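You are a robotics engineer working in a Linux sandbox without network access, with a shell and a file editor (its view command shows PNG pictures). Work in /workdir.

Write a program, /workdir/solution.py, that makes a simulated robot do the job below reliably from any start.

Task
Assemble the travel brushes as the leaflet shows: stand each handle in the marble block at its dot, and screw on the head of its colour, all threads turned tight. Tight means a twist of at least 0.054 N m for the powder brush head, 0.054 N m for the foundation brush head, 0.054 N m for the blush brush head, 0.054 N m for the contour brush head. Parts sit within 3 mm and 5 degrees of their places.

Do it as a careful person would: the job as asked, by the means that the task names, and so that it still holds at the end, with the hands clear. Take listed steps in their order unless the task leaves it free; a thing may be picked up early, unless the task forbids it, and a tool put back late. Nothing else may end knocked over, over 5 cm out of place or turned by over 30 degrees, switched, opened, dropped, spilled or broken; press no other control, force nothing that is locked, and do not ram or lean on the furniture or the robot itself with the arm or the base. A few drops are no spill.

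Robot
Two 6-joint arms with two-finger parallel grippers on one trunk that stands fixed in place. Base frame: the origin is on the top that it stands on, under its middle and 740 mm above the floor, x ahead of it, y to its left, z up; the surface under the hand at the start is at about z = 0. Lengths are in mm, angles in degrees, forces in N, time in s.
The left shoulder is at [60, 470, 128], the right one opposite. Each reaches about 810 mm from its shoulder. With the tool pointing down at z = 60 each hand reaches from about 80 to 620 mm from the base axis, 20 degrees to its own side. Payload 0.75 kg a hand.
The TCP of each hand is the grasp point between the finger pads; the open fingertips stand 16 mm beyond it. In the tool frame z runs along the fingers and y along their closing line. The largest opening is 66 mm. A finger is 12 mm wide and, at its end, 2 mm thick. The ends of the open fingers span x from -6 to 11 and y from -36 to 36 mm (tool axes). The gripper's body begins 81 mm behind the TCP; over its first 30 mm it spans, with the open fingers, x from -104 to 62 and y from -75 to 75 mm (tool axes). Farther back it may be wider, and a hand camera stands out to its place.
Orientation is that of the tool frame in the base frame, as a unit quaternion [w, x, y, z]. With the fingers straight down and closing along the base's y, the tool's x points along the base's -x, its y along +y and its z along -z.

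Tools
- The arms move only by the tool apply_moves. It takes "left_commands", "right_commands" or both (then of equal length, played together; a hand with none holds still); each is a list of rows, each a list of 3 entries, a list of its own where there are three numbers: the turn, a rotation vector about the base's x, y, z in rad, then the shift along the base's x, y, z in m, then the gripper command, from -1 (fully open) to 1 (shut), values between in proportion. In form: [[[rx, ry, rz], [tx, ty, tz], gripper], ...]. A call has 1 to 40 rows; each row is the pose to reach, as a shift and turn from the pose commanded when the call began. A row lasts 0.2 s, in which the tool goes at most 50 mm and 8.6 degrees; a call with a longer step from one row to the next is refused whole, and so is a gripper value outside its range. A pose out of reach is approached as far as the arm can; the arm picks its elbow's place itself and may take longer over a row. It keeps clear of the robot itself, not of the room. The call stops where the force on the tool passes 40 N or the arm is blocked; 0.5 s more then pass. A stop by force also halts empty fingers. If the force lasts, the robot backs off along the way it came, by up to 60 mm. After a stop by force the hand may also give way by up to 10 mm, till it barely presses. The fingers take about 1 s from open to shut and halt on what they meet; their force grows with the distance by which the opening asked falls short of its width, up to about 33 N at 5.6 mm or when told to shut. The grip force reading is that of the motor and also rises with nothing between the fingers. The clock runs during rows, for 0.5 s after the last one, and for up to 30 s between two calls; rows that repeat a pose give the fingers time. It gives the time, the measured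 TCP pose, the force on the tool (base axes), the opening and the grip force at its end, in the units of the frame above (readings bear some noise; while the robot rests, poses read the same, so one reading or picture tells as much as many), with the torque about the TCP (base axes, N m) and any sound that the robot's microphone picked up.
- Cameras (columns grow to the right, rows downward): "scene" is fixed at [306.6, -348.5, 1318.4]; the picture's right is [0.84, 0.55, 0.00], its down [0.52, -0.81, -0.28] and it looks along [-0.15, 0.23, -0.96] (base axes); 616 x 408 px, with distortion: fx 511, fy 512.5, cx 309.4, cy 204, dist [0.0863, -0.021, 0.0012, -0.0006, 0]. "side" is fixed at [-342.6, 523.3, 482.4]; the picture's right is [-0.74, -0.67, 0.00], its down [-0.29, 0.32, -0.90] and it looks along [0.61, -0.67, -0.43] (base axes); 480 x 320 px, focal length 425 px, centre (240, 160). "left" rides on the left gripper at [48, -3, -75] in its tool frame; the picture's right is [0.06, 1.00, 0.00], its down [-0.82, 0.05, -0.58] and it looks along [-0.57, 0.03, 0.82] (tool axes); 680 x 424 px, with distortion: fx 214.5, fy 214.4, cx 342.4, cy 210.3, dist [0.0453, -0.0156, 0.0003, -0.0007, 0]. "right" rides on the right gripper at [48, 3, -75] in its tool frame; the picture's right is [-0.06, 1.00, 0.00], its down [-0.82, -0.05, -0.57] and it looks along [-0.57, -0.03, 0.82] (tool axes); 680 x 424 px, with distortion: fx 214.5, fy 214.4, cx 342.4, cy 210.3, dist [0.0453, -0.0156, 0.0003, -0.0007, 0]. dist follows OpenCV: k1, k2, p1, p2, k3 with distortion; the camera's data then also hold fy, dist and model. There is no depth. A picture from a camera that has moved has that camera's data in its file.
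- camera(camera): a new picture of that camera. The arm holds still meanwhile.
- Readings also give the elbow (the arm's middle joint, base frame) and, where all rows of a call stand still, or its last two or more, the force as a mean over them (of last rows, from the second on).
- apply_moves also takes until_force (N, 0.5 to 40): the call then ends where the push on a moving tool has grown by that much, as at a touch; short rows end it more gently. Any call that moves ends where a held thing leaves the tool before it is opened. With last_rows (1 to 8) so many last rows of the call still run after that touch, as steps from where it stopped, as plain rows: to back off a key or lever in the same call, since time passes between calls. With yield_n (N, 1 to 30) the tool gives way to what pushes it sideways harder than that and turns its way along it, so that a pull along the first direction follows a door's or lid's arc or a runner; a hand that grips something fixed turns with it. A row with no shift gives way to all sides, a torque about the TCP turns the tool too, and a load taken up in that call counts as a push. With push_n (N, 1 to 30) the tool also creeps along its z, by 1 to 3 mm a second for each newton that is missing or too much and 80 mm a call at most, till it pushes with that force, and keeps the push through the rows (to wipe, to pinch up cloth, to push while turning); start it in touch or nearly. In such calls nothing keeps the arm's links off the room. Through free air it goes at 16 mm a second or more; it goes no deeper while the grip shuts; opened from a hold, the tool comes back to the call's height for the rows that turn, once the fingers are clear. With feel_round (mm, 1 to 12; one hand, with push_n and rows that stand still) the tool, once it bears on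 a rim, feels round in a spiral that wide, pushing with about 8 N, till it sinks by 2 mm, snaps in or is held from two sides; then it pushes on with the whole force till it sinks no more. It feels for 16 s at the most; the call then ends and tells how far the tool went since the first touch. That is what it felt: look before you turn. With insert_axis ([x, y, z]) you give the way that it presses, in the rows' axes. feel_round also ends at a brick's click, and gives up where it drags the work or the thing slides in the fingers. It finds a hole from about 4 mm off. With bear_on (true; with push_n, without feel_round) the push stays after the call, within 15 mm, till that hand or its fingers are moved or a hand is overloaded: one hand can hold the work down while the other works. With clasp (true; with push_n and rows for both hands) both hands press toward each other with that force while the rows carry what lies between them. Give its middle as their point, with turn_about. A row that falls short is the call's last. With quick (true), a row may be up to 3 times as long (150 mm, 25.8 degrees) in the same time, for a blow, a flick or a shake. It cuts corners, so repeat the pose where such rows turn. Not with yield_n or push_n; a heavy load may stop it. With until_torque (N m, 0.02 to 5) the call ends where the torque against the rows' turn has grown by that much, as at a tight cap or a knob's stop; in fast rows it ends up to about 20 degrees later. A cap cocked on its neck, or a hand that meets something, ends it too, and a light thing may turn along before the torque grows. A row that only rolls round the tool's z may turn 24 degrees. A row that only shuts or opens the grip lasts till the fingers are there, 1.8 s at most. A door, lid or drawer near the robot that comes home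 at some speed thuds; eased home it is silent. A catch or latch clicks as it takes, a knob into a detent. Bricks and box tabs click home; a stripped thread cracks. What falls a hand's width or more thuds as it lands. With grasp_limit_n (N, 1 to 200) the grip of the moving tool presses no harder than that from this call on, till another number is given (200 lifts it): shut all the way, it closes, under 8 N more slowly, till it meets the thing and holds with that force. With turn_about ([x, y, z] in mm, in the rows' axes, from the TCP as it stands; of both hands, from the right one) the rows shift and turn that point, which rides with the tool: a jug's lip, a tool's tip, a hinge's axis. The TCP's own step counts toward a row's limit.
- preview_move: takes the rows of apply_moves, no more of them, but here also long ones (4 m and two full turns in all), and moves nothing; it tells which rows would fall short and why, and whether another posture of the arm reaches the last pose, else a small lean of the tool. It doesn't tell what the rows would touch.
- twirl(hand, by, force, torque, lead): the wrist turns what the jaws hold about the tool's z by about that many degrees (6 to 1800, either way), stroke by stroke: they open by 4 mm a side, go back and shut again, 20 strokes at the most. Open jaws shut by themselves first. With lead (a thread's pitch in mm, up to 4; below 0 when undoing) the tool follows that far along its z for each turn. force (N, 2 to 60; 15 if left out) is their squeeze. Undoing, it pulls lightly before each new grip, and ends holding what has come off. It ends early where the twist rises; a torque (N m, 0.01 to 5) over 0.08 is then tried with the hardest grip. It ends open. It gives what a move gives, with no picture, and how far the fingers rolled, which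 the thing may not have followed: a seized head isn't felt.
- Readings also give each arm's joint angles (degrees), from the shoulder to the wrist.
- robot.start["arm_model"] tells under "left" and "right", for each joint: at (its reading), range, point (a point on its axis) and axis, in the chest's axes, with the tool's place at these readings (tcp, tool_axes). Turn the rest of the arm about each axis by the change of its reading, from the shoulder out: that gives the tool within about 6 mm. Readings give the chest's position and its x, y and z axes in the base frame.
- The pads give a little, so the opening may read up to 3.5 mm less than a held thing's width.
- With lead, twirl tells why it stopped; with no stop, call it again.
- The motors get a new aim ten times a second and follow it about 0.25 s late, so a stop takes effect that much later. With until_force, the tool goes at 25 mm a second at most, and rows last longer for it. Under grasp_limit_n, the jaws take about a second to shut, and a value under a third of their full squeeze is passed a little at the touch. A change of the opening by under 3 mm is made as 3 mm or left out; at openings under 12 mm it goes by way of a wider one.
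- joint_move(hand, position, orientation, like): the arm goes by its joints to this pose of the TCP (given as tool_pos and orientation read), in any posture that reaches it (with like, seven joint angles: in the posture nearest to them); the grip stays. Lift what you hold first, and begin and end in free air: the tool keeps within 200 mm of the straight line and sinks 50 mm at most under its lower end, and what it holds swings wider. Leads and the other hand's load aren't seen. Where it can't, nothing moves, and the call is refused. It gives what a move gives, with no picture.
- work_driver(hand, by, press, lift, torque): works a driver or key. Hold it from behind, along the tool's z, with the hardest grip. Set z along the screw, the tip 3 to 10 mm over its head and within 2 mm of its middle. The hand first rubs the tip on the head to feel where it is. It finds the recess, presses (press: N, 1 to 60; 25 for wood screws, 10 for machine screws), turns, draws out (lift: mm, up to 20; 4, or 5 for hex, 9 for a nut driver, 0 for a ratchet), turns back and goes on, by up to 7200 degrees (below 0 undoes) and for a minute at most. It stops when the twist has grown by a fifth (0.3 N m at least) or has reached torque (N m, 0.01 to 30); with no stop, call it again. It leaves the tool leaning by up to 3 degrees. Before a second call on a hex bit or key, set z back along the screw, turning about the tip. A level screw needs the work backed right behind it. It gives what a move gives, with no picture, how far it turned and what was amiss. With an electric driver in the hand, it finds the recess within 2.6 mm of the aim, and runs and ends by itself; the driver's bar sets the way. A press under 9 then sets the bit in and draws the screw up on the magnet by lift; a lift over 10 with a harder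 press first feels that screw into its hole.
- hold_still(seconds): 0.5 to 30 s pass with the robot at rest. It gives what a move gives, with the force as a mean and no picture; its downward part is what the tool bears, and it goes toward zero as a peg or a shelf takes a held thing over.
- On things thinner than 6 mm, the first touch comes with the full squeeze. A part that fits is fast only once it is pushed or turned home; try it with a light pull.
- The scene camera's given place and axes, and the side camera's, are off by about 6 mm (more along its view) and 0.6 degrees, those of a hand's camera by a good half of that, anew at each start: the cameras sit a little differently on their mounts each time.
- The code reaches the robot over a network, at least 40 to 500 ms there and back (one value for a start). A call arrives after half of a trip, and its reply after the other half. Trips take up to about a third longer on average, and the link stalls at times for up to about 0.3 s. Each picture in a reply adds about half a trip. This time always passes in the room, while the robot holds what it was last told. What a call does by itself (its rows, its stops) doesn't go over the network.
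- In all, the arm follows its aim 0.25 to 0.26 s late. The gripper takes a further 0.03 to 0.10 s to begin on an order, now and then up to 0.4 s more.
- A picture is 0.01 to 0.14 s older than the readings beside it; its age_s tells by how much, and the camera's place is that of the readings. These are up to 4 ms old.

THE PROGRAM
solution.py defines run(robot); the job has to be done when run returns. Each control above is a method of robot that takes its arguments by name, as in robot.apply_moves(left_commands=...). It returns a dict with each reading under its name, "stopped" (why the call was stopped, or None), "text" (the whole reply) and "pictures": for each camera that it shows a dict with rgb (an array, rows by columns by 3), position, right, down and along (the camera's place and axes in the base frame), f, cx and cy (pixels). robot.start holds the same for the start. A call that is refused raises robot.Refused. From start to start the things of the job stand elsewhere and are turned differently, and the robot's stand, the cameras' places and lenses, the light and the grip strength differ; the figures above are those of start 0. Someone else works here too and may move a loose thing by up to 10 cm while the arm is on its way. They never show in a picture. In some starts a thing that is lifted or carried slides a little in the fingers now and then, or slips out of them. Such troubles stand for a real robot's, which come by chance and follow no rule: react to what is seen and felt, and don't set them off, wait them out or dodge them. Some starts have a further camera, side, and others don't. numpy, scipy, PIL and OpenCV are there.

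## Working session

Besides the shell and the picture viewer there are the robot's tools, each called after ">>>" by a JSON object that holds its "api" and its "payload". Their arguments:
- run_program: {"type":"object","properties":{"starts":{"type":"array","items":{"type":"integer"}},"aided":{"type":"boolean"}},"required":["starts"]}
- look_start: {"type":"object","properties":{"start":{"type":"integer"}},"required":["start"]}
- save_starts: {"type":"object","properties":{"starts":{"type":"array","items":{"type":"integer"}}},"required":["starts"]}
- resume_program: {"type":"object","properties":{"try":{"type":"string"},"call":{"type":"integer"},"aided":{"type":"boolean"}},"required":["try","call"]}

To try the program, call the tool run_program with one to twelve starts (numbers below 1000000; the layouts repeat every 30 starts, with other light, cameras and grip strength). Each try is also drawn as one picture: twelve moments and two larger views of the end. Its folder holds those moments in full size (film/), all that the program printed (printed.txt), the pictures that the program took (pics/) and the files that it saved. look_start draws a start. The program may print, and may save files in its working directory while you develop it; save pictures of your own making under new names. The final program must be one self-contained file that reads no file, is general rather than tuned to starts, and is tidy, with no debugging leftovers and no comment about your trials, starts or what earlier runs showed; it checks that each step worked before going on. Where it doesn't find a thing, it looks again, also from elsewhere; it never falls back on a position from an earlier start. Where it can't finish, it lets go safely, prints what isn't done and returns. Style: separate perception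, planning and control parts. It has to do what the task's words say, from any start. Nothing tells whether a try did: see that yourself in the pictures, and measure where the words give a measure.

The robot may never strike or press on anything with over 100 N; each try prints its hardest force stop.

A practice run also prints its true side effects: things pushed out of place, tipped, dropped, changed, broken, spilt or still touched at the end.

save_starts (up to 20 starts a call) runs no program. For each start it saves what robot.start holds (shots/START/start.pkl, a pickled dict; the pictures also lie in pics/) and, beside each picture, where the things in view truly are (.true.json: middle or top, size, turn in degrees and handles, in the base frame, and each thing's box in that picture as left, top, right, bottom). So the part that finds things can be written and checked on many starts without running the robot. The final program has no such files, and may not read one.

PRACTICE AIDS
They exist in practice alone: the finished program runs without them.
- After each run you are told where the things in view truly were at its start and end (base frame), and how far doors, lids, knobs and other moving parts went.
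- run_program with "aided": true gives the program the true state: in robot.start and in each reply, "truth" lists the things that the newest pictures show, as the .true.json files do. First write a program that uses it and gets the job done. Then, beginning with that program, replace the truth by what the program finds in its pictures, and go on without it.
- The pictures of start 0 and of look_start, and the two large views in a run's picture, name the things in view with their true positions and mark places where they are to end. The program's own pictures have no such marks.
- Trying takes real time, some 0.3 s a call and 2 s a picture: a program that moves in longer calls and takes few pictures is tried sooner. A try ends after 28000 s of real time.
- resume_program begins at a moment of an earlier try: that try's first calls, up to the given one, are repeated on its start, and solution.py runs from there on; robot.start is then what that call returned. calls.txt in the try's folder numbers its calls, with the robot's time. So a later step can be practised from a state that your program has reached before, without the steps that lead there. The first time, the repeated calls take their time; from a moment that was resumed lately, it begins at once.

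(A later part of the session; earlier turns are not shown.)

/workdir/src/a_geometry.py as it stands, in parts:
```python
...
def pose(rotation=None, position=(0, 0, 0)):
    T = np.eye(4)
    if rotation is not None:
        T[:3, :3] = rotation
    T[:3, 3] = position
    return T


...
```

>>> {"api": "run_program", "payload": {"starts": [3,13,28,7,20,17], "aided": true}}

```text
start 3: the program ran to its end; ended at 2133 s after 1014 calls; force stops 0; side effects: none; picture: runs/025_start3/film.png
truly, at the start (base frame, mm): marble block middle [206.0, 140.0, 18.0], turned -179.0 degrees; pink brush handle middle [215.0, 282.0, 19.0], turned -84.0 degrees; teal brush handle middle [206.0, 372.0, 19.0], turned -84.0 degrees; black brush handle middle [220.0, 238.0, 19.0], turned -84.0 degrees; purple brush handle middle [211.0, 327.0, 19.0], turned -84.0 degrees; powder brush head middle [293.0, -266.0, 33.0], turned -81.0 degrees; foundation brush head middle [211.0, -198.0, 30.0], turned -81.0 degrees; blush brush head middle [280.0, -187.0, 29.0], turned -81.0 degrees; contour brush head middle [224.0, -277.0, 26.0], turned -81.0 degrees; leaflet middle [531.0, -35.0, 133.0], turned -88.0 degrees; handle tray middle [214.0, 305.0, 6.0], turned -84.0 degrees; brush head tray middle [252.0, -232.0, 6.0], turned -81.0 degrees; lilac pyjama shorts middle [289.0, 574.0, 34.0], its own corners (two of the hem, then the upper outer ends) [[279.0, 528.0, 1.0], [408.0, 537.0, 1.0], [407.0, 642.0, 5.0], [259.0, 667.0, 2.0]], the middle of its top edge [365.0, 594.0, 1.0], 18% lying open
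truly, at the end (base frame, mm): marble block middle [180.0, 151.0, 18.0], turned -172.0 degrees; pink brush handle middle [272.0, 164.0, 51.0], turned -172.0 degrees; teal brush handle middle [212.0, 155.0, 51.0], turned -172.0 degrees; black brush handle middle [150.0, 147.0, 51.0], turned -172.0 degrees; purple brush handle middle [88.0, 138.0, 51.0], turned 98.0 degrees; powder brush head middle [272.0, 164.0, 115.0], turned -28.0 degrees; foundation brush head middle [212.0, 155.0, 112.0], turned -60.0 degrees; blush brush head middle [150.0, 147.0, 111.0], turned -61.0 degrees; contour brush head middle [88.0, 138.0, 112.0], turned -148.0 degrees; handle tray middle [214.0, 305.0, 6.0], turned -84.0 degrees; brush head tray middle [250.0, -234.0, 6.0], turned -81.0 degrees; lilac pyjama shorts middle [289.0, 574.0, 34.0], its own corners (two of the hem, then the upper outer ends) [[279.0, 528.0, 1.0], [408.0, 537.0, 1.0], [407.0, 642.0, 5.0], [259.0, 667.0, 2.0]], the middle of its top edge [365.0, 594.0, 1.0], 18% lying open; leaflet middle [531.0, -35.0, 133.0], turned -88.0 degrees
Trouble: the purple handle is not where it was.
Trouble: the purple head has left the fingers.
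Trouble: the purple head is not where it was.
Trouble: the purple head is not where it was.
Trouble: the purple head is not where it was.
Trouble: the black head is not where it was.
Trouble: the black head is not to be found.
Trouble: the teal handle stands too high.
Trouble: no arm reaches the place of the teal handle.
Trouble: no arm reaches the place of the teal handle.
Trouble: no arm reaches the place of the teal handle.
Trouble: no arm reaches the place of the teal handle.
Trouble: no arm reaches the place of the teal handle.
Trouble: the pink handle stands too high.
Trouble: no arm reaches the place of the pink handle.
Trouble: no arm reaches the place of the pink handle.
Trouble: no arm reaches the place of the pink handle.
Trouble: no arm reaches the place of the pink handle.
Trouble: no arm reaches the place of the pink handle.
Trouble: the purple handle is not in its place.
Trouble: the block has been moved.
Trouble: the black handle stands too high.
Trouble: no arm reaches the place of the black handle.
Trouble: no arm reaches the place of the black handle.
Trouble: no arm reaches the place of the black handle.
Trouble: no arm reaches the place of the black handle.
Trouble: no arm reaches the place of the black handle.
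Not done: the teal handle, the pink handle, the black handle, the purple head.

start 13: the program ran to its end; ended at 1251 s after 691 calls; force stops 0; side effects: none; picture: runs/025_start13/film.png
truly, at the start (base frame, mm): marble block middle [272.0, 22.0, 18.0], turned 171.0 degrees; pink brush handle middle [299.0, 282.0, 19.0], turned -94.0 degrees; teal brush handle middle [305.0, 372.0, 19.0], turned -94.0 degrees; black brush handle middle [296.0, 237.0, 19.0], turned -94.0 degrees; purple brush handle middle [302.0, 327.0, 19.0], turned -94.0 degrees; powder brush head middle [348.0, -188.0, 33.0], turned -87.0 degrees; foundation brush head middle [275.0, -111.0, 30.0], turned -87.0 degrees; blush brush head middle [345.0, -108.0, 29.0], turned -87.0 degrees; contour brush head middle [279.0, -191.0, 26.0], turned -87.0 degrees; leaflet middle [517.0, 20.0, 133.0], turned -87.0 degrees; brush head tray middle [312.0, -150.0, 6.0], turned -87.0 degrees; handle tray middle [302.0, 305.0, 6.0], turned -94.0 degrees
truly, at the end (base frame, mm): marble block middle [273.0, 34.0, 18.0], turned 168.0 degrees; pink brush handle middle [364.0, 15.0, 51.0], turned 166.0 degrees; teal brush handle middle [303.0, 27.0, 51.0], turned 166.0 degrees; black brush handle middle [242.0, 40.0, 51.0], turned 168.0 degrees; purple brush handle middle [181.0, 53.0, 51.0], turned 169.0 degrees; powder brush head middle [364.0, 15.0, 115.0], turned -57.0 degrees; foundation brush head middle [303.0, 27.0, 112.0], turned -88.0 degrees; blush brush head middle [242.0, 40.0, 111.0], turned 52.0 degrees; contour brush head middle [189.0, -7.0, 10.0], turned 172.0 degrees; handle tray middle [302.0, 305.0, 6.0], turned -94.0 degrees; lilac pyjama shorts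 middle [339.0, 574.0, 34.0], its own corners (two of the hem, then the upper outer ends) [[329.0, 528.0, 1.0], [458.0, 537.0, 1.0], [457.0, 642.0, 5.0], [309.0, 667.0, 2.0]], the middle of its top edge [415.0, 594.0, 1.0], 18% lying open; brush head tray middle [310.0, -155.0, 6.0], turned -88.0 degrees; leaflet middle [517.0, 20.0, 133.0], turned -87.0 degrees
Trouble: the block is not where it was.
Trouble: the block is not where it was.
Trouble: the fingers missed the purple head.
Trouble: the fingers missed the purple head.
Trouble: the fingers missed the purple head.
Trouble: the fingers missed the purple head.
Trouble: the fingers missed the purple head.
Trouble: the teal handle stands too high.
Trouble: no arm reaches the place of the teal handle.
Trouble: no arm reaches the place of the teal handle.
Trouble: no arm reaches the place of the teal handle.
Trouble: no arm reaches the place of the teal handle.
Trouble: no arm reaches the place of the teal handle.
Trouble: the pink handle stands too high.
Trouble: no arm reaches the place of the pink handle.
Trouble: no arm reaches the place of the pink handle.
Trouble: no arm reaches the place of the pink handle.
Trouble: no arm reaches the place of the pink handle.
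Trouble: no arm reaches the place of the pink handle.
Trouble: the purple handle stands too high.
Trouble: no arm reaches the place of the purple handle.
Trouble: no arm reaches the place of the purple handle.
Trouble: no arm reaches the place of the purple handle.
Trouble: no arm reaches the place of the purple handle.
Trouble: no arm reaches the place of the purple handle.
Trouble: the black handle stands too high.
Trouble: no arm reaches the place of the black handle.
Trouble: no arm reaches the place of the black handle.
Trouble: no arm reaches the place of the black handle.
Trouble: no arm reaches the place of the black handle.
Trouble: no arm reaches the place of the black handle.
Not done: the teal handle, the pink handle, the purple handle, the black handle, the purple head.

start 28: the program ran to its end; ended at 1289 s after 732 calls; force stops 0; side effects: none; picture: runs/025_start28/film.png
truly, at the start (base frame, mm): marble block middle [205.0, 106.0, 18.0], turned 4.0 degrees; pink brush handle middle [235.0, 294.0, 19.0], turned -88.0 degrees; teal brush handle middle [232.0, 384.0, 19.0], turned -88.0 degrees; black brush handle middle [237.0, 249.0, 19.0], turned -88.0 degrees; purple brush handle middle [233.0, 339.0, 19.0], turned -88.0 degrees; powder brush head middle [295.0, -245.0, 33.0], turned -85.0 degrees; foundation brush head middle [218.0, -171.0, 30.0], turned -85.0 degrees; blush brush head middle [288.0, -165.0, 29.0], turned -85.0 degrees; contour brush head middle [225.0, -251.0, 26.0], turned -85.0 degrees; handle tray middle [236.0, 317.0, 6.0], turned -88.0 degrees; brush head tray middle [257.0, -208.0, 6.0], turned -85.0 degrees; leaflet middle [549.0, 83.0, 133.0], turned -92.0 degrees; lilac pyjama shorts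 middle [289.0, 574.0, 34.0], its own corners (two of the hem, then the upper outer ends) [[279.0, 528.0, 1.0], [408.0, 537.0, 1.0], [407.0, 641.0, 5.0], [259.0, 667.0, 2.0]], the middle of its top edge [365.0, 594.0, 1.0], 18% lying open
truly, at the end (base frame, mm): marble block middle [205.0, 106.0, 18.0], turned 4.0 degrees; pink brush handle middle [112.0, 100.0, 51.0], turned -176.0 degrees; teal brush handle middle [174.0, 104.0, 51.0], turned -179.0 degrees; black brush handle middle [236.0, 108.0, 51.0], turned 1.0 degrees; purple brush handle middle [298.0, 112.0, 51.0], turned 2.0 degrees; powder brush head middle [108.0, -18.0, 29.0], turned -7.0 degrees; foundation brush head middle [174.0, 104.0, 112.0], turned 109.0 degrees; blush brush head middle [236.0, 108.0, 111.0], turned 68.0 degrees; contour brush head middle [298.0, 112.0, 108.0], turned 32.0 degrees; handle tray middle [236.0, 317.0, 6.0], turned -88.0 degrees; brush head tray middle [255.0, -209.0, 6.0], turned -84.0 degrees; lilac pyjama shorts middle [289.0, 574.0, 34.0], its own corners (two of the hem, then the upper outer ends) [[279.0, 528.0, 1.0], [408.0, 537.0, 1.0], [407.0, 641.0, 5.0], [259.0, 667.0, 2.0]], the middle of its top edge [365.0, 594.0, 1.0], 18% lying open; leaflet middle [549.0, 83.0, 133.0], turned -92.0 degrees
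Trouble: the block is not where it was.
Trouble: the block is not where it was.
Trouble: the block is not where it was.
Trouble: the block is not where it was.
Trouble: the block is not where it was.
Not done: the pink head.

start 7: the program ran to its end; ended at 1299 s after 639 calls; force stops 0; side effects: none; picture: runs/025_start7/film.png
truly, at the start (base frame, mm): marble block middle [227.0, -28.0, 18.0], turned -174.0 degrees; pink brush handle middle [209.0, 185.0, 19.0], turned -86.0 degrees; teal brush handle middle [203.0, 275.0, 19.0], turned -86.0 degrees; black brush handle middle [212.0, 140.0, 19.0], turned -86.0 degrees; purple brush handle middle [206.0, 230.0, 19.0], turned -86.0 degrees; powder brush head middle [296.0, -328.0, 33.0], turned -94.0 degrees; foundation brush head middle [232.0, -244.0, 30.0], turned -94.0 degrees; blush brush head middle [301.0, -248.0, 29.0], turned -94.0 degrees; contour brush head middle [226.0, -324.0, 26.0], turned -94.0 degrees; leaflet middle [504.0, -28.0, 133.0], turned -101.0 degrees; brush head tray middle [264.0, -286.0, 6.0], turned -94.0 degrees; handle tray middle [209.0, 207.0, 6.0], turned -86.0 degrees; lilac pyjama shorts middle [289.0, 474.0, 34.0], its own corners (two of the hem, then the upper outer ends) [[279.0, 428.0, 1.0], [408.0, 437.0, 1.0], [407.0, 541.0, 5.0], [259.0, 567.0, 2.0]], the middle of its top edge [365.0, 494.0, 1.0], 18% lying open
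truly, at the end (base frame, mm): marble block middle [227.0, -28.0, 18.0], turned -174.0 degrees; pink brush handle middle [319.0, -17.0, 51.0], turned -176.0 degrees; teal brush handle middle [258.0, -24.0, 51.0], turned -176.0 degrees; black brush handle middle [196.0, -31.0, 51.0], turned 4.0 degrees; purple brush handle middle [135.0, -38.0, 51.0], turned -175.0 degrees; powder brush head middle [319.0, -17.0, 115.0], turned 152.0 degrees; foundation brush head middle [258.0, -24.0, 112.0], turned 115.0 degrees; blush brush head middle [196.0, -31.0, 111.0], turned 159.0 degrees; contour brush head middle [135.0, -38.0, 108.0], turned -28.0 degrees; lilac pyjama shorts middle [289.0, 474.0, 34.0], its own corners (two of the hem, then the upper outer ends) [[279.0, 428.0, 1.0], [408.0, 437.0, 1.0], [407.0, 541.0, 5.0], [259.0, 567.0, 2.0]], the middle of its top edge [365.0, 494.0, 1.0], 18% lying open; brush head tray middle [263.0, -287.0, 6.0], turned -94.0 degrees; handle tray middle [209.0, 207.0, 6.0], turned -86.0 degrees; leaflet middle [504.0, -28.0, 133.0], turned -101.0 degrees
Trouble: the purple head is not to be found.
Not confirmed: the purple head in its place.
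Trouble: the teal handle stands too high.
Trouble: no arm reaches the place of the teal handle.
Trouble: no arm reaches the place of the teal handle.
Trouble: no arm reaches the place of the teal handle.
Trouble: no arm reaches the place of the teal handle.
Trouble: no arm reaches the place of the teal handle.
Trouble: the pink handle stands too high.
Trouble: no arm reaches the place of the pink handle.
Trouble: no arm reaches the place of the pink handle.
Trouble: no arm reaches the place of the pink handle.
Trouble: no arm reaches the place of the pink handle.
Trouble: no arm reaches the place of the pink handle.
Trouble: the purple handle stands too high.
Trouble: no arm reaches the place of the purple handle.
Trouble: no arm reaches the place of the purple handle.
Trouble: no arm reaches the place of the purple handle.
Trouble: no arm reaches the place of the purple handle.
Trouble: no arm reaches the place of the purple handle.
Not done: the teal handle, the pink handle, the purple handle.

start 20: the program ran to its end; ended at 1106 s after 650 calls; force stops 0; side effects: none; picture: runs/025_start20/film.png
truly, at the start (base frame, mm): marble block middle [209.0, -31.0, 18.0], turned 16.0 degrees; pink brush handle middle [197.0, 183.0, 19.0], turned -121.0 degrees; teal brush handle middle [243.0, 260.0, 19.0], turned -121.0 degrees; black brush handle middle [173.0, 144.0, 19.0], turned -121.0 degrees; purple brush handle middle [220.0, 221.0, 19.0], turned -121.0 degrees; powder brush head middle [291.0, -310.0, 33.0], turned -83.0 degrees; foundation brush head middle [211.0, -240.0, 30.0], turned -83.0 degrees; blush brush head middle [280.0, -231.0, 29.0], turned -83.0 degrees; contour brush head middle [221.0, -319.0, 26.0], turned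 -83.0 degrees; handle tray middle [210.0, 201.0, 6.0], turned -121.0 degrees; leaflet middle [476.0, -81.0, 133.0], turned -98.0 degrees; brush head tray middle [251.0, -275.0, 6.0], turned -83.0 degrees; lilac pyjama shorts middle [289.0, 474.0, 34.0], its own corners (two of the hem, then the upper outer ends) [[279.0, 428.0, 1.0], [408.0, 437.0, 1.0], [407.0, 541.0, 5.0], [259.0, 567.0, 2.0]], the middle of its top edge [365.0, 494.0, 1.0], 18% lying open
truly, at the end (base frame, mm): marble block middle [209.0, -31.0, 18.0], turned 16.0 degrees; pink brush handle middle [120.0, -56.0, 51.0], turned -166.0 degrees; teal brush handle middle [179.0, -39.0, 51.0], turned -166.0 degrees; black brush handle middle [239.0, -22.0, 51.0], turned -164.0 degrees; purple brush handle middle [299.0, -5.0, 51.0], turned -164.0 degrees; powder brush head middle [120.0, -56.0, 115.0], turned -9.0 degrees; foundation brush head middle [179.0, -39.0, 112.0], turned -42.0 degrees; blush brush head middle [239.0, -22.0, 111.0], turned -40.0 degrees; contour brush head middle [299.0, -5.0, 108.0], turned -9.0 degrees; lilac pyjama shorts middle [289.0, 474.0, 34.0], its own corners (two of the hem, then the upper outer ends) [[279.0, 428.0, 1.0], [408.0, 437.0, 1.0], [407.0, 541.0, 5.0], [259.0, 567.0, 2.0]], the middle of its top edge [365.0, 494.0, 1.0], 18% lying open; brush head tray middle [247.0, -278.0, 6.0], turned -83.0 degrees; handle tray middle [210.0, 201.0, 6.0], turned -121.0 degrees; leaflet middle [476.0, -81.0, 133.0], turned -98.0 degrees
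Trouble: the teal handle stands too high.
Trouble: no arm reaches the place of the teal handle.
Trouble: no arm reaches the place of the teal handle.
Trouble: no arm reaches the place of the teal handle.
Trouble: no arm reaches the place of the teal handle.
Trouble: no arm reaches the place of the teal handle.
Trouble: the pink handle stands too high.
Trouble: no arm reaches the place of the pink handle.
Trouble: no arm reaches the place of the pink handle.
Trouble: no arm reaches the place of the pink handle.
Trouble: no arm reaches the place of the pink handle.
Trouble: no arm reaches the place of the pink handle.
Trouble: the black handle stands too high.
Trouble: no arm reaches the place of the black handle.
Trouble: no arm reaches the place of the black handle.
Trouble: no arm reaches the place of the black handle.
Trouble: no arm reaches the place of the black handle.
Trouble: no arm reaches the place of the black handle.
Not done: the teal handle, the pink handle, the black handle.

start 17: the program ran to its end; ended at 1334 s after 673 calls; force stops 0; side effects: none; picture: runs/025_start17/film.png
truly, at the start (base frame, mm): marble block middle [283.0, 44.0, 18.0], turned 53.0 degrees; pink brush handle middle [278.0, 278.0, 19.0], turned -98.0 degrees; teal brush handle middle [291.0, 367.0, 19.0], turned -98.0 degrees; black brush handle middle [272.0, 233.0, 19.0], turned -98.0 degrees; purple brush handle middle [284.0, 322.0, 19.0], turned -98.0 degrees; powder brush head middle [344.0, -205.0, 33.0], turned -90.0 degrees; foundation brush head middle [274.0, -125.0, 30.0], turned -90.0 degrees; blush brush head middle [344.0, -125.0, 29.0], turned -90.0 degrees; contour brush head middle [274.0, -205.0, 26.0], turned -90.0 degrees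; brush head tray middle [309.0, -165.0, 6.0], turned -90.0 degrees; handle tray middle [283.0, 300.0, 6.0], turned -98.0 degrees; leaflet middle [563.0, 90.0, 133.0], turned -104.0 degrees; lilac pyjama shorts middle [339.0, 574.0, 34.0], its own corners (two of the hem, then the upper outer ends) [[329.0, 528.0, 1.0], [458.0, 537.0, 1.0], [457.0, 641.0, 5.0], [309.0, 667.0, 2.0]], the middle of its top edge [415.0, 594.0, 1.0], 18% lying open
truly, at the end (base frame, mm): marble block middle [283.0, 44.0, 18.0], turned 53.0 degrees; pink brush handle middle [227.0, -30.0, 51.0], turned -130.0 degrees; teal brush handle middle [265.0, 20.0, 51.0], turned -129.0 degrees; black brush handle middle [302.0, 69.0, 51.0], turned 50.0 degrees; purple brush handle middle [340.0, 118.0, 51.0], turned -129.0 degrees; powder brush head middle [227.0, -30.0, 115.0], turned 21.0 degrees; foundation brush head middle [265.0, 20.0, 112.0], turned -11.0 degrees; blush brush head middle [302.0, 69.0, 111.0], turned 153.0 degrees; contour brush head middle [340.0, 118.0, 108.0], turned -25.0 degrees; handle tray middle [283.0, 300.0, 6.0], turned -98.0 degrees; lilac pyjama shorts middle [339.0, 574.0, 34.0], its own corners (two of the hem, then the upper outer ends) [[329.0, 528.0, 1.0], [458.0, 537.0, 1.0], [457.0, 641.0, 5.0], [309.0, 667.0, 2.0]], the middle of its top edge [415.0, 594.0, 1.0], 18% lying open; brush head tray middle [309.0, -165.0, 6.0], turned -90.0 degrees; leaflet middle [563.0, 90.0, 133.0], turned -104.0 degrees
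Trouble: the block is not where it was.
Trouble: the purple head is not to be found.
Not confirmed: the purple head in its place.
Trouble: the black handle stands too high.
Trouble: no arm reaches the place of the black handle.
Trouble: no arm reaches the place of the black handle.
Trouble: no arm reaches the place of the black handle.
Trouble: no arm reaches the place of the black handle.
Trouble: no arm reaches the place of the black handle.
Not done: the black handle.
```

```bash
cd /workdir
cat > dev/lg.sh <<'E'
#!/bin/bash
# lg.sh RUN pattern [t0 t1] [width]
awk -v a=${3:-0} -v b=${4:-99999} '$1>=a && $1<=b' /workdir/runs/$1/log.txt | grep -E "$2" | sed -E 's/np.float64//g; s/array//g; s/ the / /g; s/\.0,/,/g; s/the commanded pose.*//; s/  +/ /g; s/\[ /[/g; s/ \]/]/g; s/'"'"'succeeds'"'"', //; s/'"'"'//g' | cut -c1-${5:-150}
E
chmod +x dev/lg.sh; for s in 3 13 28 7 20 17; do echo "== $s"; dev/lg.sh 025_start$s "enter socket|lowered|in place.*handle|handle_black" | sed '/handle_black/q' | awk '/enter/{printf "\n%s %s",$1,substr($0,index($0,"] [")+2,44)} /lowered/{printf " L%s",$5} /in place/{printf " rise %s e %s %s",$6,$7,$8}'; echo; done
```

```text
== 3

172 [-0.18 -0.75 0.04] [-0.2 0.61 -9.01] [5.1, - L-12.95] L-16.48] rise 0.68 e 0.69 teal
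276 [-0.59 -1.14 0.29] [-0.56 0.41 -7.36] [3.4,  L-12.12] L-15.29] rise 0.46 e 0.64 pink
378 [0.07 -0.63 -0.01] [-0.62 2.07 -7.33] [0.6,  L-10.79] L-12.96] rise 0.41 e 0.75 purple
480 [-0.38 -0.29 0.52] [-0.86 1.21 -8.43] [4.2,  L-12.71] L-16.31] rise 0.6 e 0.68 black
== 13

133 [-0.42 -0.3 1.37] [-0.39 -1.55 -7.04] [10.4, L-11.34] L-15.21] rise 0.8 e 0.77 teal
260 [-0.96 0.71 1.58] [-0.66 -1.16 -7.] [13.6, 2 L-12.01] L-16.19] rise 1.56 e 0.72 pink
338 [0.24 -0.1 3.06] [0.33 -1.42 -6.63] [4.7, 22 L-12.64] L-16.94] rise 0.66 e 0.71 purple
409 [-0.08 0.16 1.94] [-0.1 -1.14 -7.91] [7.7, 2 L-12.3] L-18.37] L-22.11] rise 0.09 e 0.84 black
== 28

164 [0.39 -0.08 1.02] [-0.13 -1.84 -8.3] [5.7, - L-13.75] L-17.97] L-22.05] rise 1.27 e 0.81 teal
266 [-0.53 -1.38 1.28] [-0.56 -2.83 -7.53] [1.2, L-11.11] L-15.92] rise 1.76 e 0.83 pink
370 [-0.65 0.17 0.32] [-0.64 -0.46 -8.22] [-10.2 L-12.71] L-19.75] L-25.51] rise -0.09 e 0.74 purple
479 [-0.87 0.04 -0.69] [-0.19 0.3 -8.66] [-6.5,  L-13.45] L-20.33] L-26.05] rise 0.16 e 0.75 black
== 7

126 [0.09 -0.08 1.45] [-0.13 -1.06 -9.11] [7.1,  L-12.3] L-19.08] L-22.64] rise 1.09 e 0.78 teal
197 [-0.91 1.2 3.45] [-0.05 -0.3 -10.23] [2.7, 5 L-13.28] L-16.25] rise 1.66 e 0.7 pink
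271 [-0.82 0.16 1.36] [0.17 -1.06 -8.36] [2.6, 1 L-12.85] L-18.64] L-22.45] rise 2.68 e 0.83 purple
372 [-0.17 0.13 2.] [-0.42 -0.15 -7.3] [-5.3, -1 L-11.92] L-18.44] L-21.63] rise 0.69 e 0.75 black
== 20

123 [0.19 0.55 0.63] [0.65 1.81 -8.47] [4.5, 18. L-11.27] L-16.19] rise 0.91 e 0.76 teal
193 [0.97 0.81 1.59] [1.39 0.99 -8.6] [4.2, 18.7 L-11.87] L-16.63] rise 1.12 e 0.69 pink
271 [-0.67 1.6 2.82] [0.11 1.01 -7.18] [-2, -3.6 L-12.38] L-18.65] L-22.23] rise 0.51 e 0.75 purple
392 [-0.83 2.72 3.45] [-0.13 4.58 0.11] [3.6, 9.
404 [-0.87 -0.69 2.4] [-0.39 2.33 -7.7] [3, 8.7, L-9.54] rise -0.01 e 0.74 black
== 17

143 [-0.28 -0.54 0.42] [-0.26 -0.41 -7.06] [-11. L-12.49] L-20.25] L-22.95] rise 0.77 e 0.75 teal
222 [-0.35 -0.09 1.4] [-0.09 -0.21 -7.28] [-9, - L-13.] L-20.95] L-24.48] rise 0.68 e 0.75 pink
341 [1.33 -0.29 2.39] [1.27 -1.67 -8.29] [11.3,  L-12.09] L-18.39] L-22.41] rise 1.47 e 0.8 purple
452 [-1.32 2. 2.68] [0.13 -0.26 -7.69] [-13.8, 1 L-13.27] L-20.09] L-24.3] rise 0.29 e 0.8 black
```

```bash
cd /workdir && for s in 3 13 28 7 20 17; do echo "== $s"; dev/lg.sh 025_start$s " tip |SUNK|ENTERED|DELIB|hangs|resisting|in place.*head|placing.*head" 0 99999 400 | awk '/placing/{printf "\n%s %s %s %s:",$1,$3,$4,$6} / tip /{printf " tip%s",$5} /SUNK/{printf " S%s",$NF} /ENTERED/{printf " %s/%s",substr($4,1,1),$7} /DELIB/{printf " <%s>",$3} /hangs/{printf " hang(%s,%s)",$3,$4} /resisting/{printf " R%s(%d)",$NF,NF-3} /in place/{printf " [%s %s e%s %s]",$4,$6,$7,$8}'; echo; done | cut -c1-420
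```

```text
== 3

545 left teal 90.0: tip-3.7] <MISS> S0.62 F/93.0 hang(0.84,0.44) tip-3.91] S3.83 T/90.0 R0.11(3) [teal -0.96 e0.89 teal]
710 left pink 90.0: tip-3.22] S0.71 F/92.0 hang(0.56,0.32) tip-3.69] S3.75 T/90.0 R0.07(8) [pink 2.87 e0.43 pink] [pink -1.52 e0.91 pink]
909 left purple 90.0: tip-3.02] S3.13 T/90.0 <DENIAL> hang(0.44,0.44) tip-5.07]
950 left purple 90.0: tip13.11]
1598 left black 90.0: tip-2.14] S3.64 T/89.0 R0.07(8) [black -1.11 e0.9 black] [teal -0.99 e0.92 teal] [pink -1.05 e0.86 pink] [black -1.13 e0.92 black]
== 13

478 left teal 90.0: tip-3.18] <MISS> S-0.19 F/93.0 hang(0.6,0.32) tip-3.38] S3.04 T/90.0 R0.09(5) [teal -0.72 e0.67 teal]
637 left pink 90.0: tip-2.15] S3.47 T/90.0 R0.12(3) [pink 0.28 e0.38 pink] [pink -0.77 e0.86 pink]
750 right purple -90.0: tip-2.78] S2.54 T/91.0 <DENIAL> hang(0.84,0.4) tip-0.09] S4.45 T/92.0
979 left black 90.0: tip-1.96] S3.18 T/90.0 R0.1(3) [black -0.62 e0.81 black] [teal -0.72 e0.89 teal] [pink -0.84 e0.75 pink] [black -0.47 e0.88 black] [teal -0.93 e0.87 teal] [pink -0.82 e0.82 pink] [black -0.14 e0.96 black]
== 28

540 left teal 90.0: tip-1.89] <MISS> S0.06 F/92.0 hang(0.69,0.4) tip-2.1] S0.04 F/93.0 hang(0.81,0.44) tip-2.31] S0.05 F/93.0 hang(0.76,0.44) tip-2.89] S-0.49 F/93.0 hang(0.64,0.28) tip-2.82] S3.63 T/89.0 R0.15(3) [teal -0.52 e0.87 teal]
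753 left pink -90.0:
772 left pink -90.0:
827 left pink -90.0:
845 left pink -90.0:
917 left pink -90.0:
996 left purple 90.0: tip-1.73] S-0.23 F/93.0 hang(0.57,0.16) tip-2.84] S3.5 T/90.0 R0.12(3) [purple 0.66 e0.46 purple] [purple -1.01 e0.84 purple]
1162 left black 90.0: tip-4.07] S3.43 T/89.0 R0.1(3) [black -0.05 e0.54 black] [black -1.19 e0.81 black] [teal -1.64 e0.81 teal] [purple -1.11 e0.85 purple] [black -1.48 e0.79 black] [teal -2.0 e0.82 teal] [purple 0.0 e0.0 None] [black -1.29 e0.76 black] [teal -0.8 e0.82 teal] [purple -1.59 e0.81 purple] [black -1.31 e0.85 black]
== 7

402 right teal 90.0: tip-2.93] <MISS> S0.66 F/93.0 hang(0.57,0.24) tip-4.13] S-0.36 F/93.0 hang(0.72,0.32) tip-3.88] S0.2 F/92.0 hang(0.76,0.4) tip-4.11] S2.96 T/90.0 R0.16(3) [teal 0.42 e0.61 teal]
558 right pink 90.0: tip-4.02] S3.55 T/90.0 R0.12(3) [pink -1.46 e0.84 pink]
700 right purple -90.0: tip-4.28] S3.81 T/90.0 <DENIAL> hang(0.38,0.4) tip-4.74] S3.88 T/91.0 R0.14(3) [purple -0.37 e0.2 None]
1017 right black 90.0: tip-3.47] S3.61 T/90.0 R0.1(4) [black 1.52 e0.67 black] [teal -1.27 e0.89 teal] [pink -1.69 e0.85 pink] [purple -0.34 e0.2 None] [black -0.74 e0.95 black] [teal -0.82 e0.84 teal] [pink 0.0 e0.32 None] [purple -1.51 e0.93 purple] [black -1.25 e0.95 black]
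== 20

425 right teal 90.0: tip-2.37] <MISS> S-0.06 F/93.0 hang(0.73,0.48) tip-2.47] S0.72 F/92.0 hang(0.62,0.36) tip-2.96] S3.3 T/90.0 R0.1(5) [teal 0.37 e0.67 teal]
566 right pink 90.0: tip-2.29] S0.1 F/93.0 hang(0.74,0.4) tip-2.52] S3.67 T/89.0 R0.12(4) [pink -1.04 e0.83 pink]
698 right purple 90.0: tip-2.09] S3.32 T/90.0 <DENIAL> hang(0.52,0.48) tip-3.06] S4.21 T/90.0 R0.07(8) [purple -1.3 e0.76 purple]
854 right black 90.0: tip-2.66] S-0.24 F/93.0 hang(0.53,0.4) tip-2.35] S3.4 T/90.0 R0.13(3) [black -0.37 e0.58 black] [teal -1.45 e0.93 teal] [pink -0.95 e0.85 pink] [purple -1.34 e0.84 purple] [black -1.55 e0.84 black] [teal -1.81 e0.89 teal] [pink -1.77 e0.9 pink] [purple -0.69 e0.97 purple] [black -1.16 e0.91 black]
== 17

488 right teal 90.0: tip-3.86] <MISS> S-0.6 F/93.0 hang(0.6,0.24) tip-3.5] S2.86 T/90.0 R0.14(3) [teal -1.03 e0.51 teal] [teal -1.04 e0.93 teal]
610 right pink 90.0: tip-2.74] S3.24 T/90.0 R0.11(3) [pink 0.07 e0.42 pink] [pink -1.05 e0.83 pink]
752 left purple -90.0: tip-3.27] S3.45 T/90.0 <DENIAL>
786 left purple -90.0: tip-3.2] S3.1 T/93.0 R0.19(3) [purple 0.0 e0.0 None]
1152 left black 90.0: tip-2.3] S3.63 T/90.0 R0.12(3) [black -0.99 e0.93 black] [teal -1.05 e0.87 teal] [pink -1.31 e0.89 pink] [purple -0.82 e0.82 purple] [black -1.14 e0.88 black] [teal -1.85 e0.93 teal] [pink -2.0 e0.85 pink] [purple 0.0 e0.0 None] [black -1.29 e0.93 black]
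```

```bash
cd /workdir && wc -l src/* && cat src/q_job.py
```

```text
   105 src/a_geometry.py
    37 src/a_zdev.py
   134 src/c_parts.py
   220 src/d_views.py
   102 src/e_block.py
   193 src/f_parts.py
    44 src/g_table.py
   100 src/h_calibration.py
   108 src/h_tracking.py
    65 src/i_kinematics.py
   203 src/j_planning.py
    86 src/k_grips.py
   108 src/l_places.py
   228 src/m_arm.py
   188 src/n_look.py
   102 src/o_take.py
   212 src/p_place.py
   142 src/q_job.py
  2377 total
# ======================================================================================
# Control: the job
# ======================================================================================

ATTEMPTS = 5


class Job:
    def __init__(self, robot):
        self.robot = robot
        self.table = Table()
        left, right = self.arms = Arm(robot, "left", self.table), Arm(robot, "right", self.table)
        left.other, right.other = right, left
        self.scout = Scout(robot, self.arms, self.table)

    def succeeds(self, step, *arguments):
        """Run a step, and tell whether it worked."""
        try:
            step(*arguments)
        except (Trouble, self.robot.Refused, np.linalg.LinAlgError) as trouble:
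            print(f"Trouble: {trouble}.")
            import traceback; note("TROUBLE", trouble, [f.name for f in traceback.extract_tb(trouble.__traceback__)])  #DEV
            return False
        return True

    def holder(self, part):
        return next((arm for arm in self.arms if arm.held is part), None)

    def pick_up(self, part, placers):
        """A standing part is best taken by a placer, a lying one by the arm that then hands it to a placer."""
        if part.pose is None:
            self.scout.find(part)
        near = sorted(self.arms, key=lambda arm: np.linalg.norm(part.middle - arm.kinematics.shoulder))
        for arm in sorted(near, key=lambda arm: (arm if part.standing else arm.other) not in placers):
            angle = plan_top_grip(arm, part, part.pose) if part.standing else plan_side_grip(arm, part)
            if angle is not None:
                note("pick up", arm.hand, part, np.degrees(angle))  #DEV
                return (take_standing if part.standing else take_lying)(arm, part, angle)
        raise Trouble(f"no arm can take {part} where it is")

    def fetch(self, part, placers):
        """Get the part into the hand of a placer, gripped from above."""
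        if self.holder(part) is None:
            self.pick_up(part, placers)
        if not is_from_above(self.holder(part).hold):
            hand_over(self.holder(part), self.holder(part).other)
        arm = self.holder(part)
        if arm not in placers:
            put_down(arm, self.scout.overview(), arm.other)
            self.pick_up(part, placers)
        return self.holder(part)

    def fit(self, part):
        placers = choose_placers(self.arms, part)
        arm = placers[-1] if part.in_place else self.fetch(part, placers)
        if isinstance(part, Handle):
            (press_home if part.in_place else stand_handle)(arm, part)
        else:
            (reach_head if part.in_place else set_head)(arm, part)
            screw_tight(arm, part)
        self.confirm(part, self.scout.rises([part], arm).get(part))

    def confirm(self, part, rise):
        """A part is done unless it is seen to stand too high, or is found elsewhere."""
        part.done = False
        if rise is None:
            part.forget()
            part.in_place = False
            if self.succeeds(self.scout.find, part):
                raise Trouble(f"{part} is not in its place")
            print(f"Not confirmed: {part} in its place.")
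            part.in_place, part.pose = True, self.table.place_of(part)
        elif rise > HEIGHT_TOLERANCE:
            raise Trouble(f"{part} stands too high")
        part.done = True

    def withdraw(self, arm):
        """Take a hand away from whatever it was at."""
        if arm.parked:
            return
        if arm.held is not None and not arm.held.in_place:
            arm.set_opening(0.0)
            if arm.grips(arm.held):
                return arm.move(shifted(arm.tool, Z * np.clip(160 - arm.tool[2, 3], 0, 45)), step=12)
            arm.held.forget()
        arm.held = None
        if arm.opening < WORKING_OPENING:
            arm.set_opening(WORKING_OPENING)
        if arm.tool[2, 3] < 160 or np.linalg.norm(arm.tool[:3, 3] - arm.other.tool[:3, 3]) < 120:
            arm.move(backed(arm.tool, 50), step=12)

    def recover(self, keep_hold):
        """Clear the hands, and have everything that is loose looked for anew."""
        for arm in sorted(self.arms, key=lambda arm: arm.held is not None):
            self.succeeds(self.withdraw, arm)
            self.succeeds(arm.park)
        for arm in self.arms:
            if arm.held is not None and not keep_hold:
                self.succeeds(lambda: put_down(arm, self.scout.overview()))
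        for part in self.table.parts:
            if not part.in_place and self.holder(part) is None:
                part.forget()
        self.succeeds(self.scout.find_block)

    def persist(self, part):
        for attempt in range(1, ATTEMPTS + 1):
            if part.done or self.succeeds(self.fit, part):
                return
            self.recover(keep_hold=attempt % 2 == 1 and attempt < ATTEMPTS)

    def inspect(self):
        """Look the finished work over, and fit anew what is no longer in its place."""
        parts = [part for part in self.table.parts if part.done]
        rises = self.scout.rises(parts)
        for part in parts:
            if not self.succeeds(self.confirm, part, rises.get(part)):
                self.persist(part)

    def assemble(self):
        handles, heads = self.table.handles, self.table.heads
        for handle in handles.values():
            self.persist(handle)
            checkpoint(self, "handle_" + handle.colour)  #DEV
        for colour, head in heads.items():
            if handles[colour].done:
                self.persist(head)
            checkpoint(self, "head_" + head.colour)  #DEV
        self.succeeds(self.inspect)

    def run(self):
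        if any(self.succeeds(self.scout.get_bearings) for _ in range(2)):
            checkpoint(self, "bearings")  #DEV
            self.assemble()
        for arm in self.arms:
            self.succeeds(arm.park)
        undone = [str(part) for part in self.table.parts if not part.done]
        print("Not done: " + ", ".join(undone) + "." if undone else "All four brushes are assembled.")


def run(robot):
    robot = Counting(robot)  #DEV
    Job(robot).run()
```

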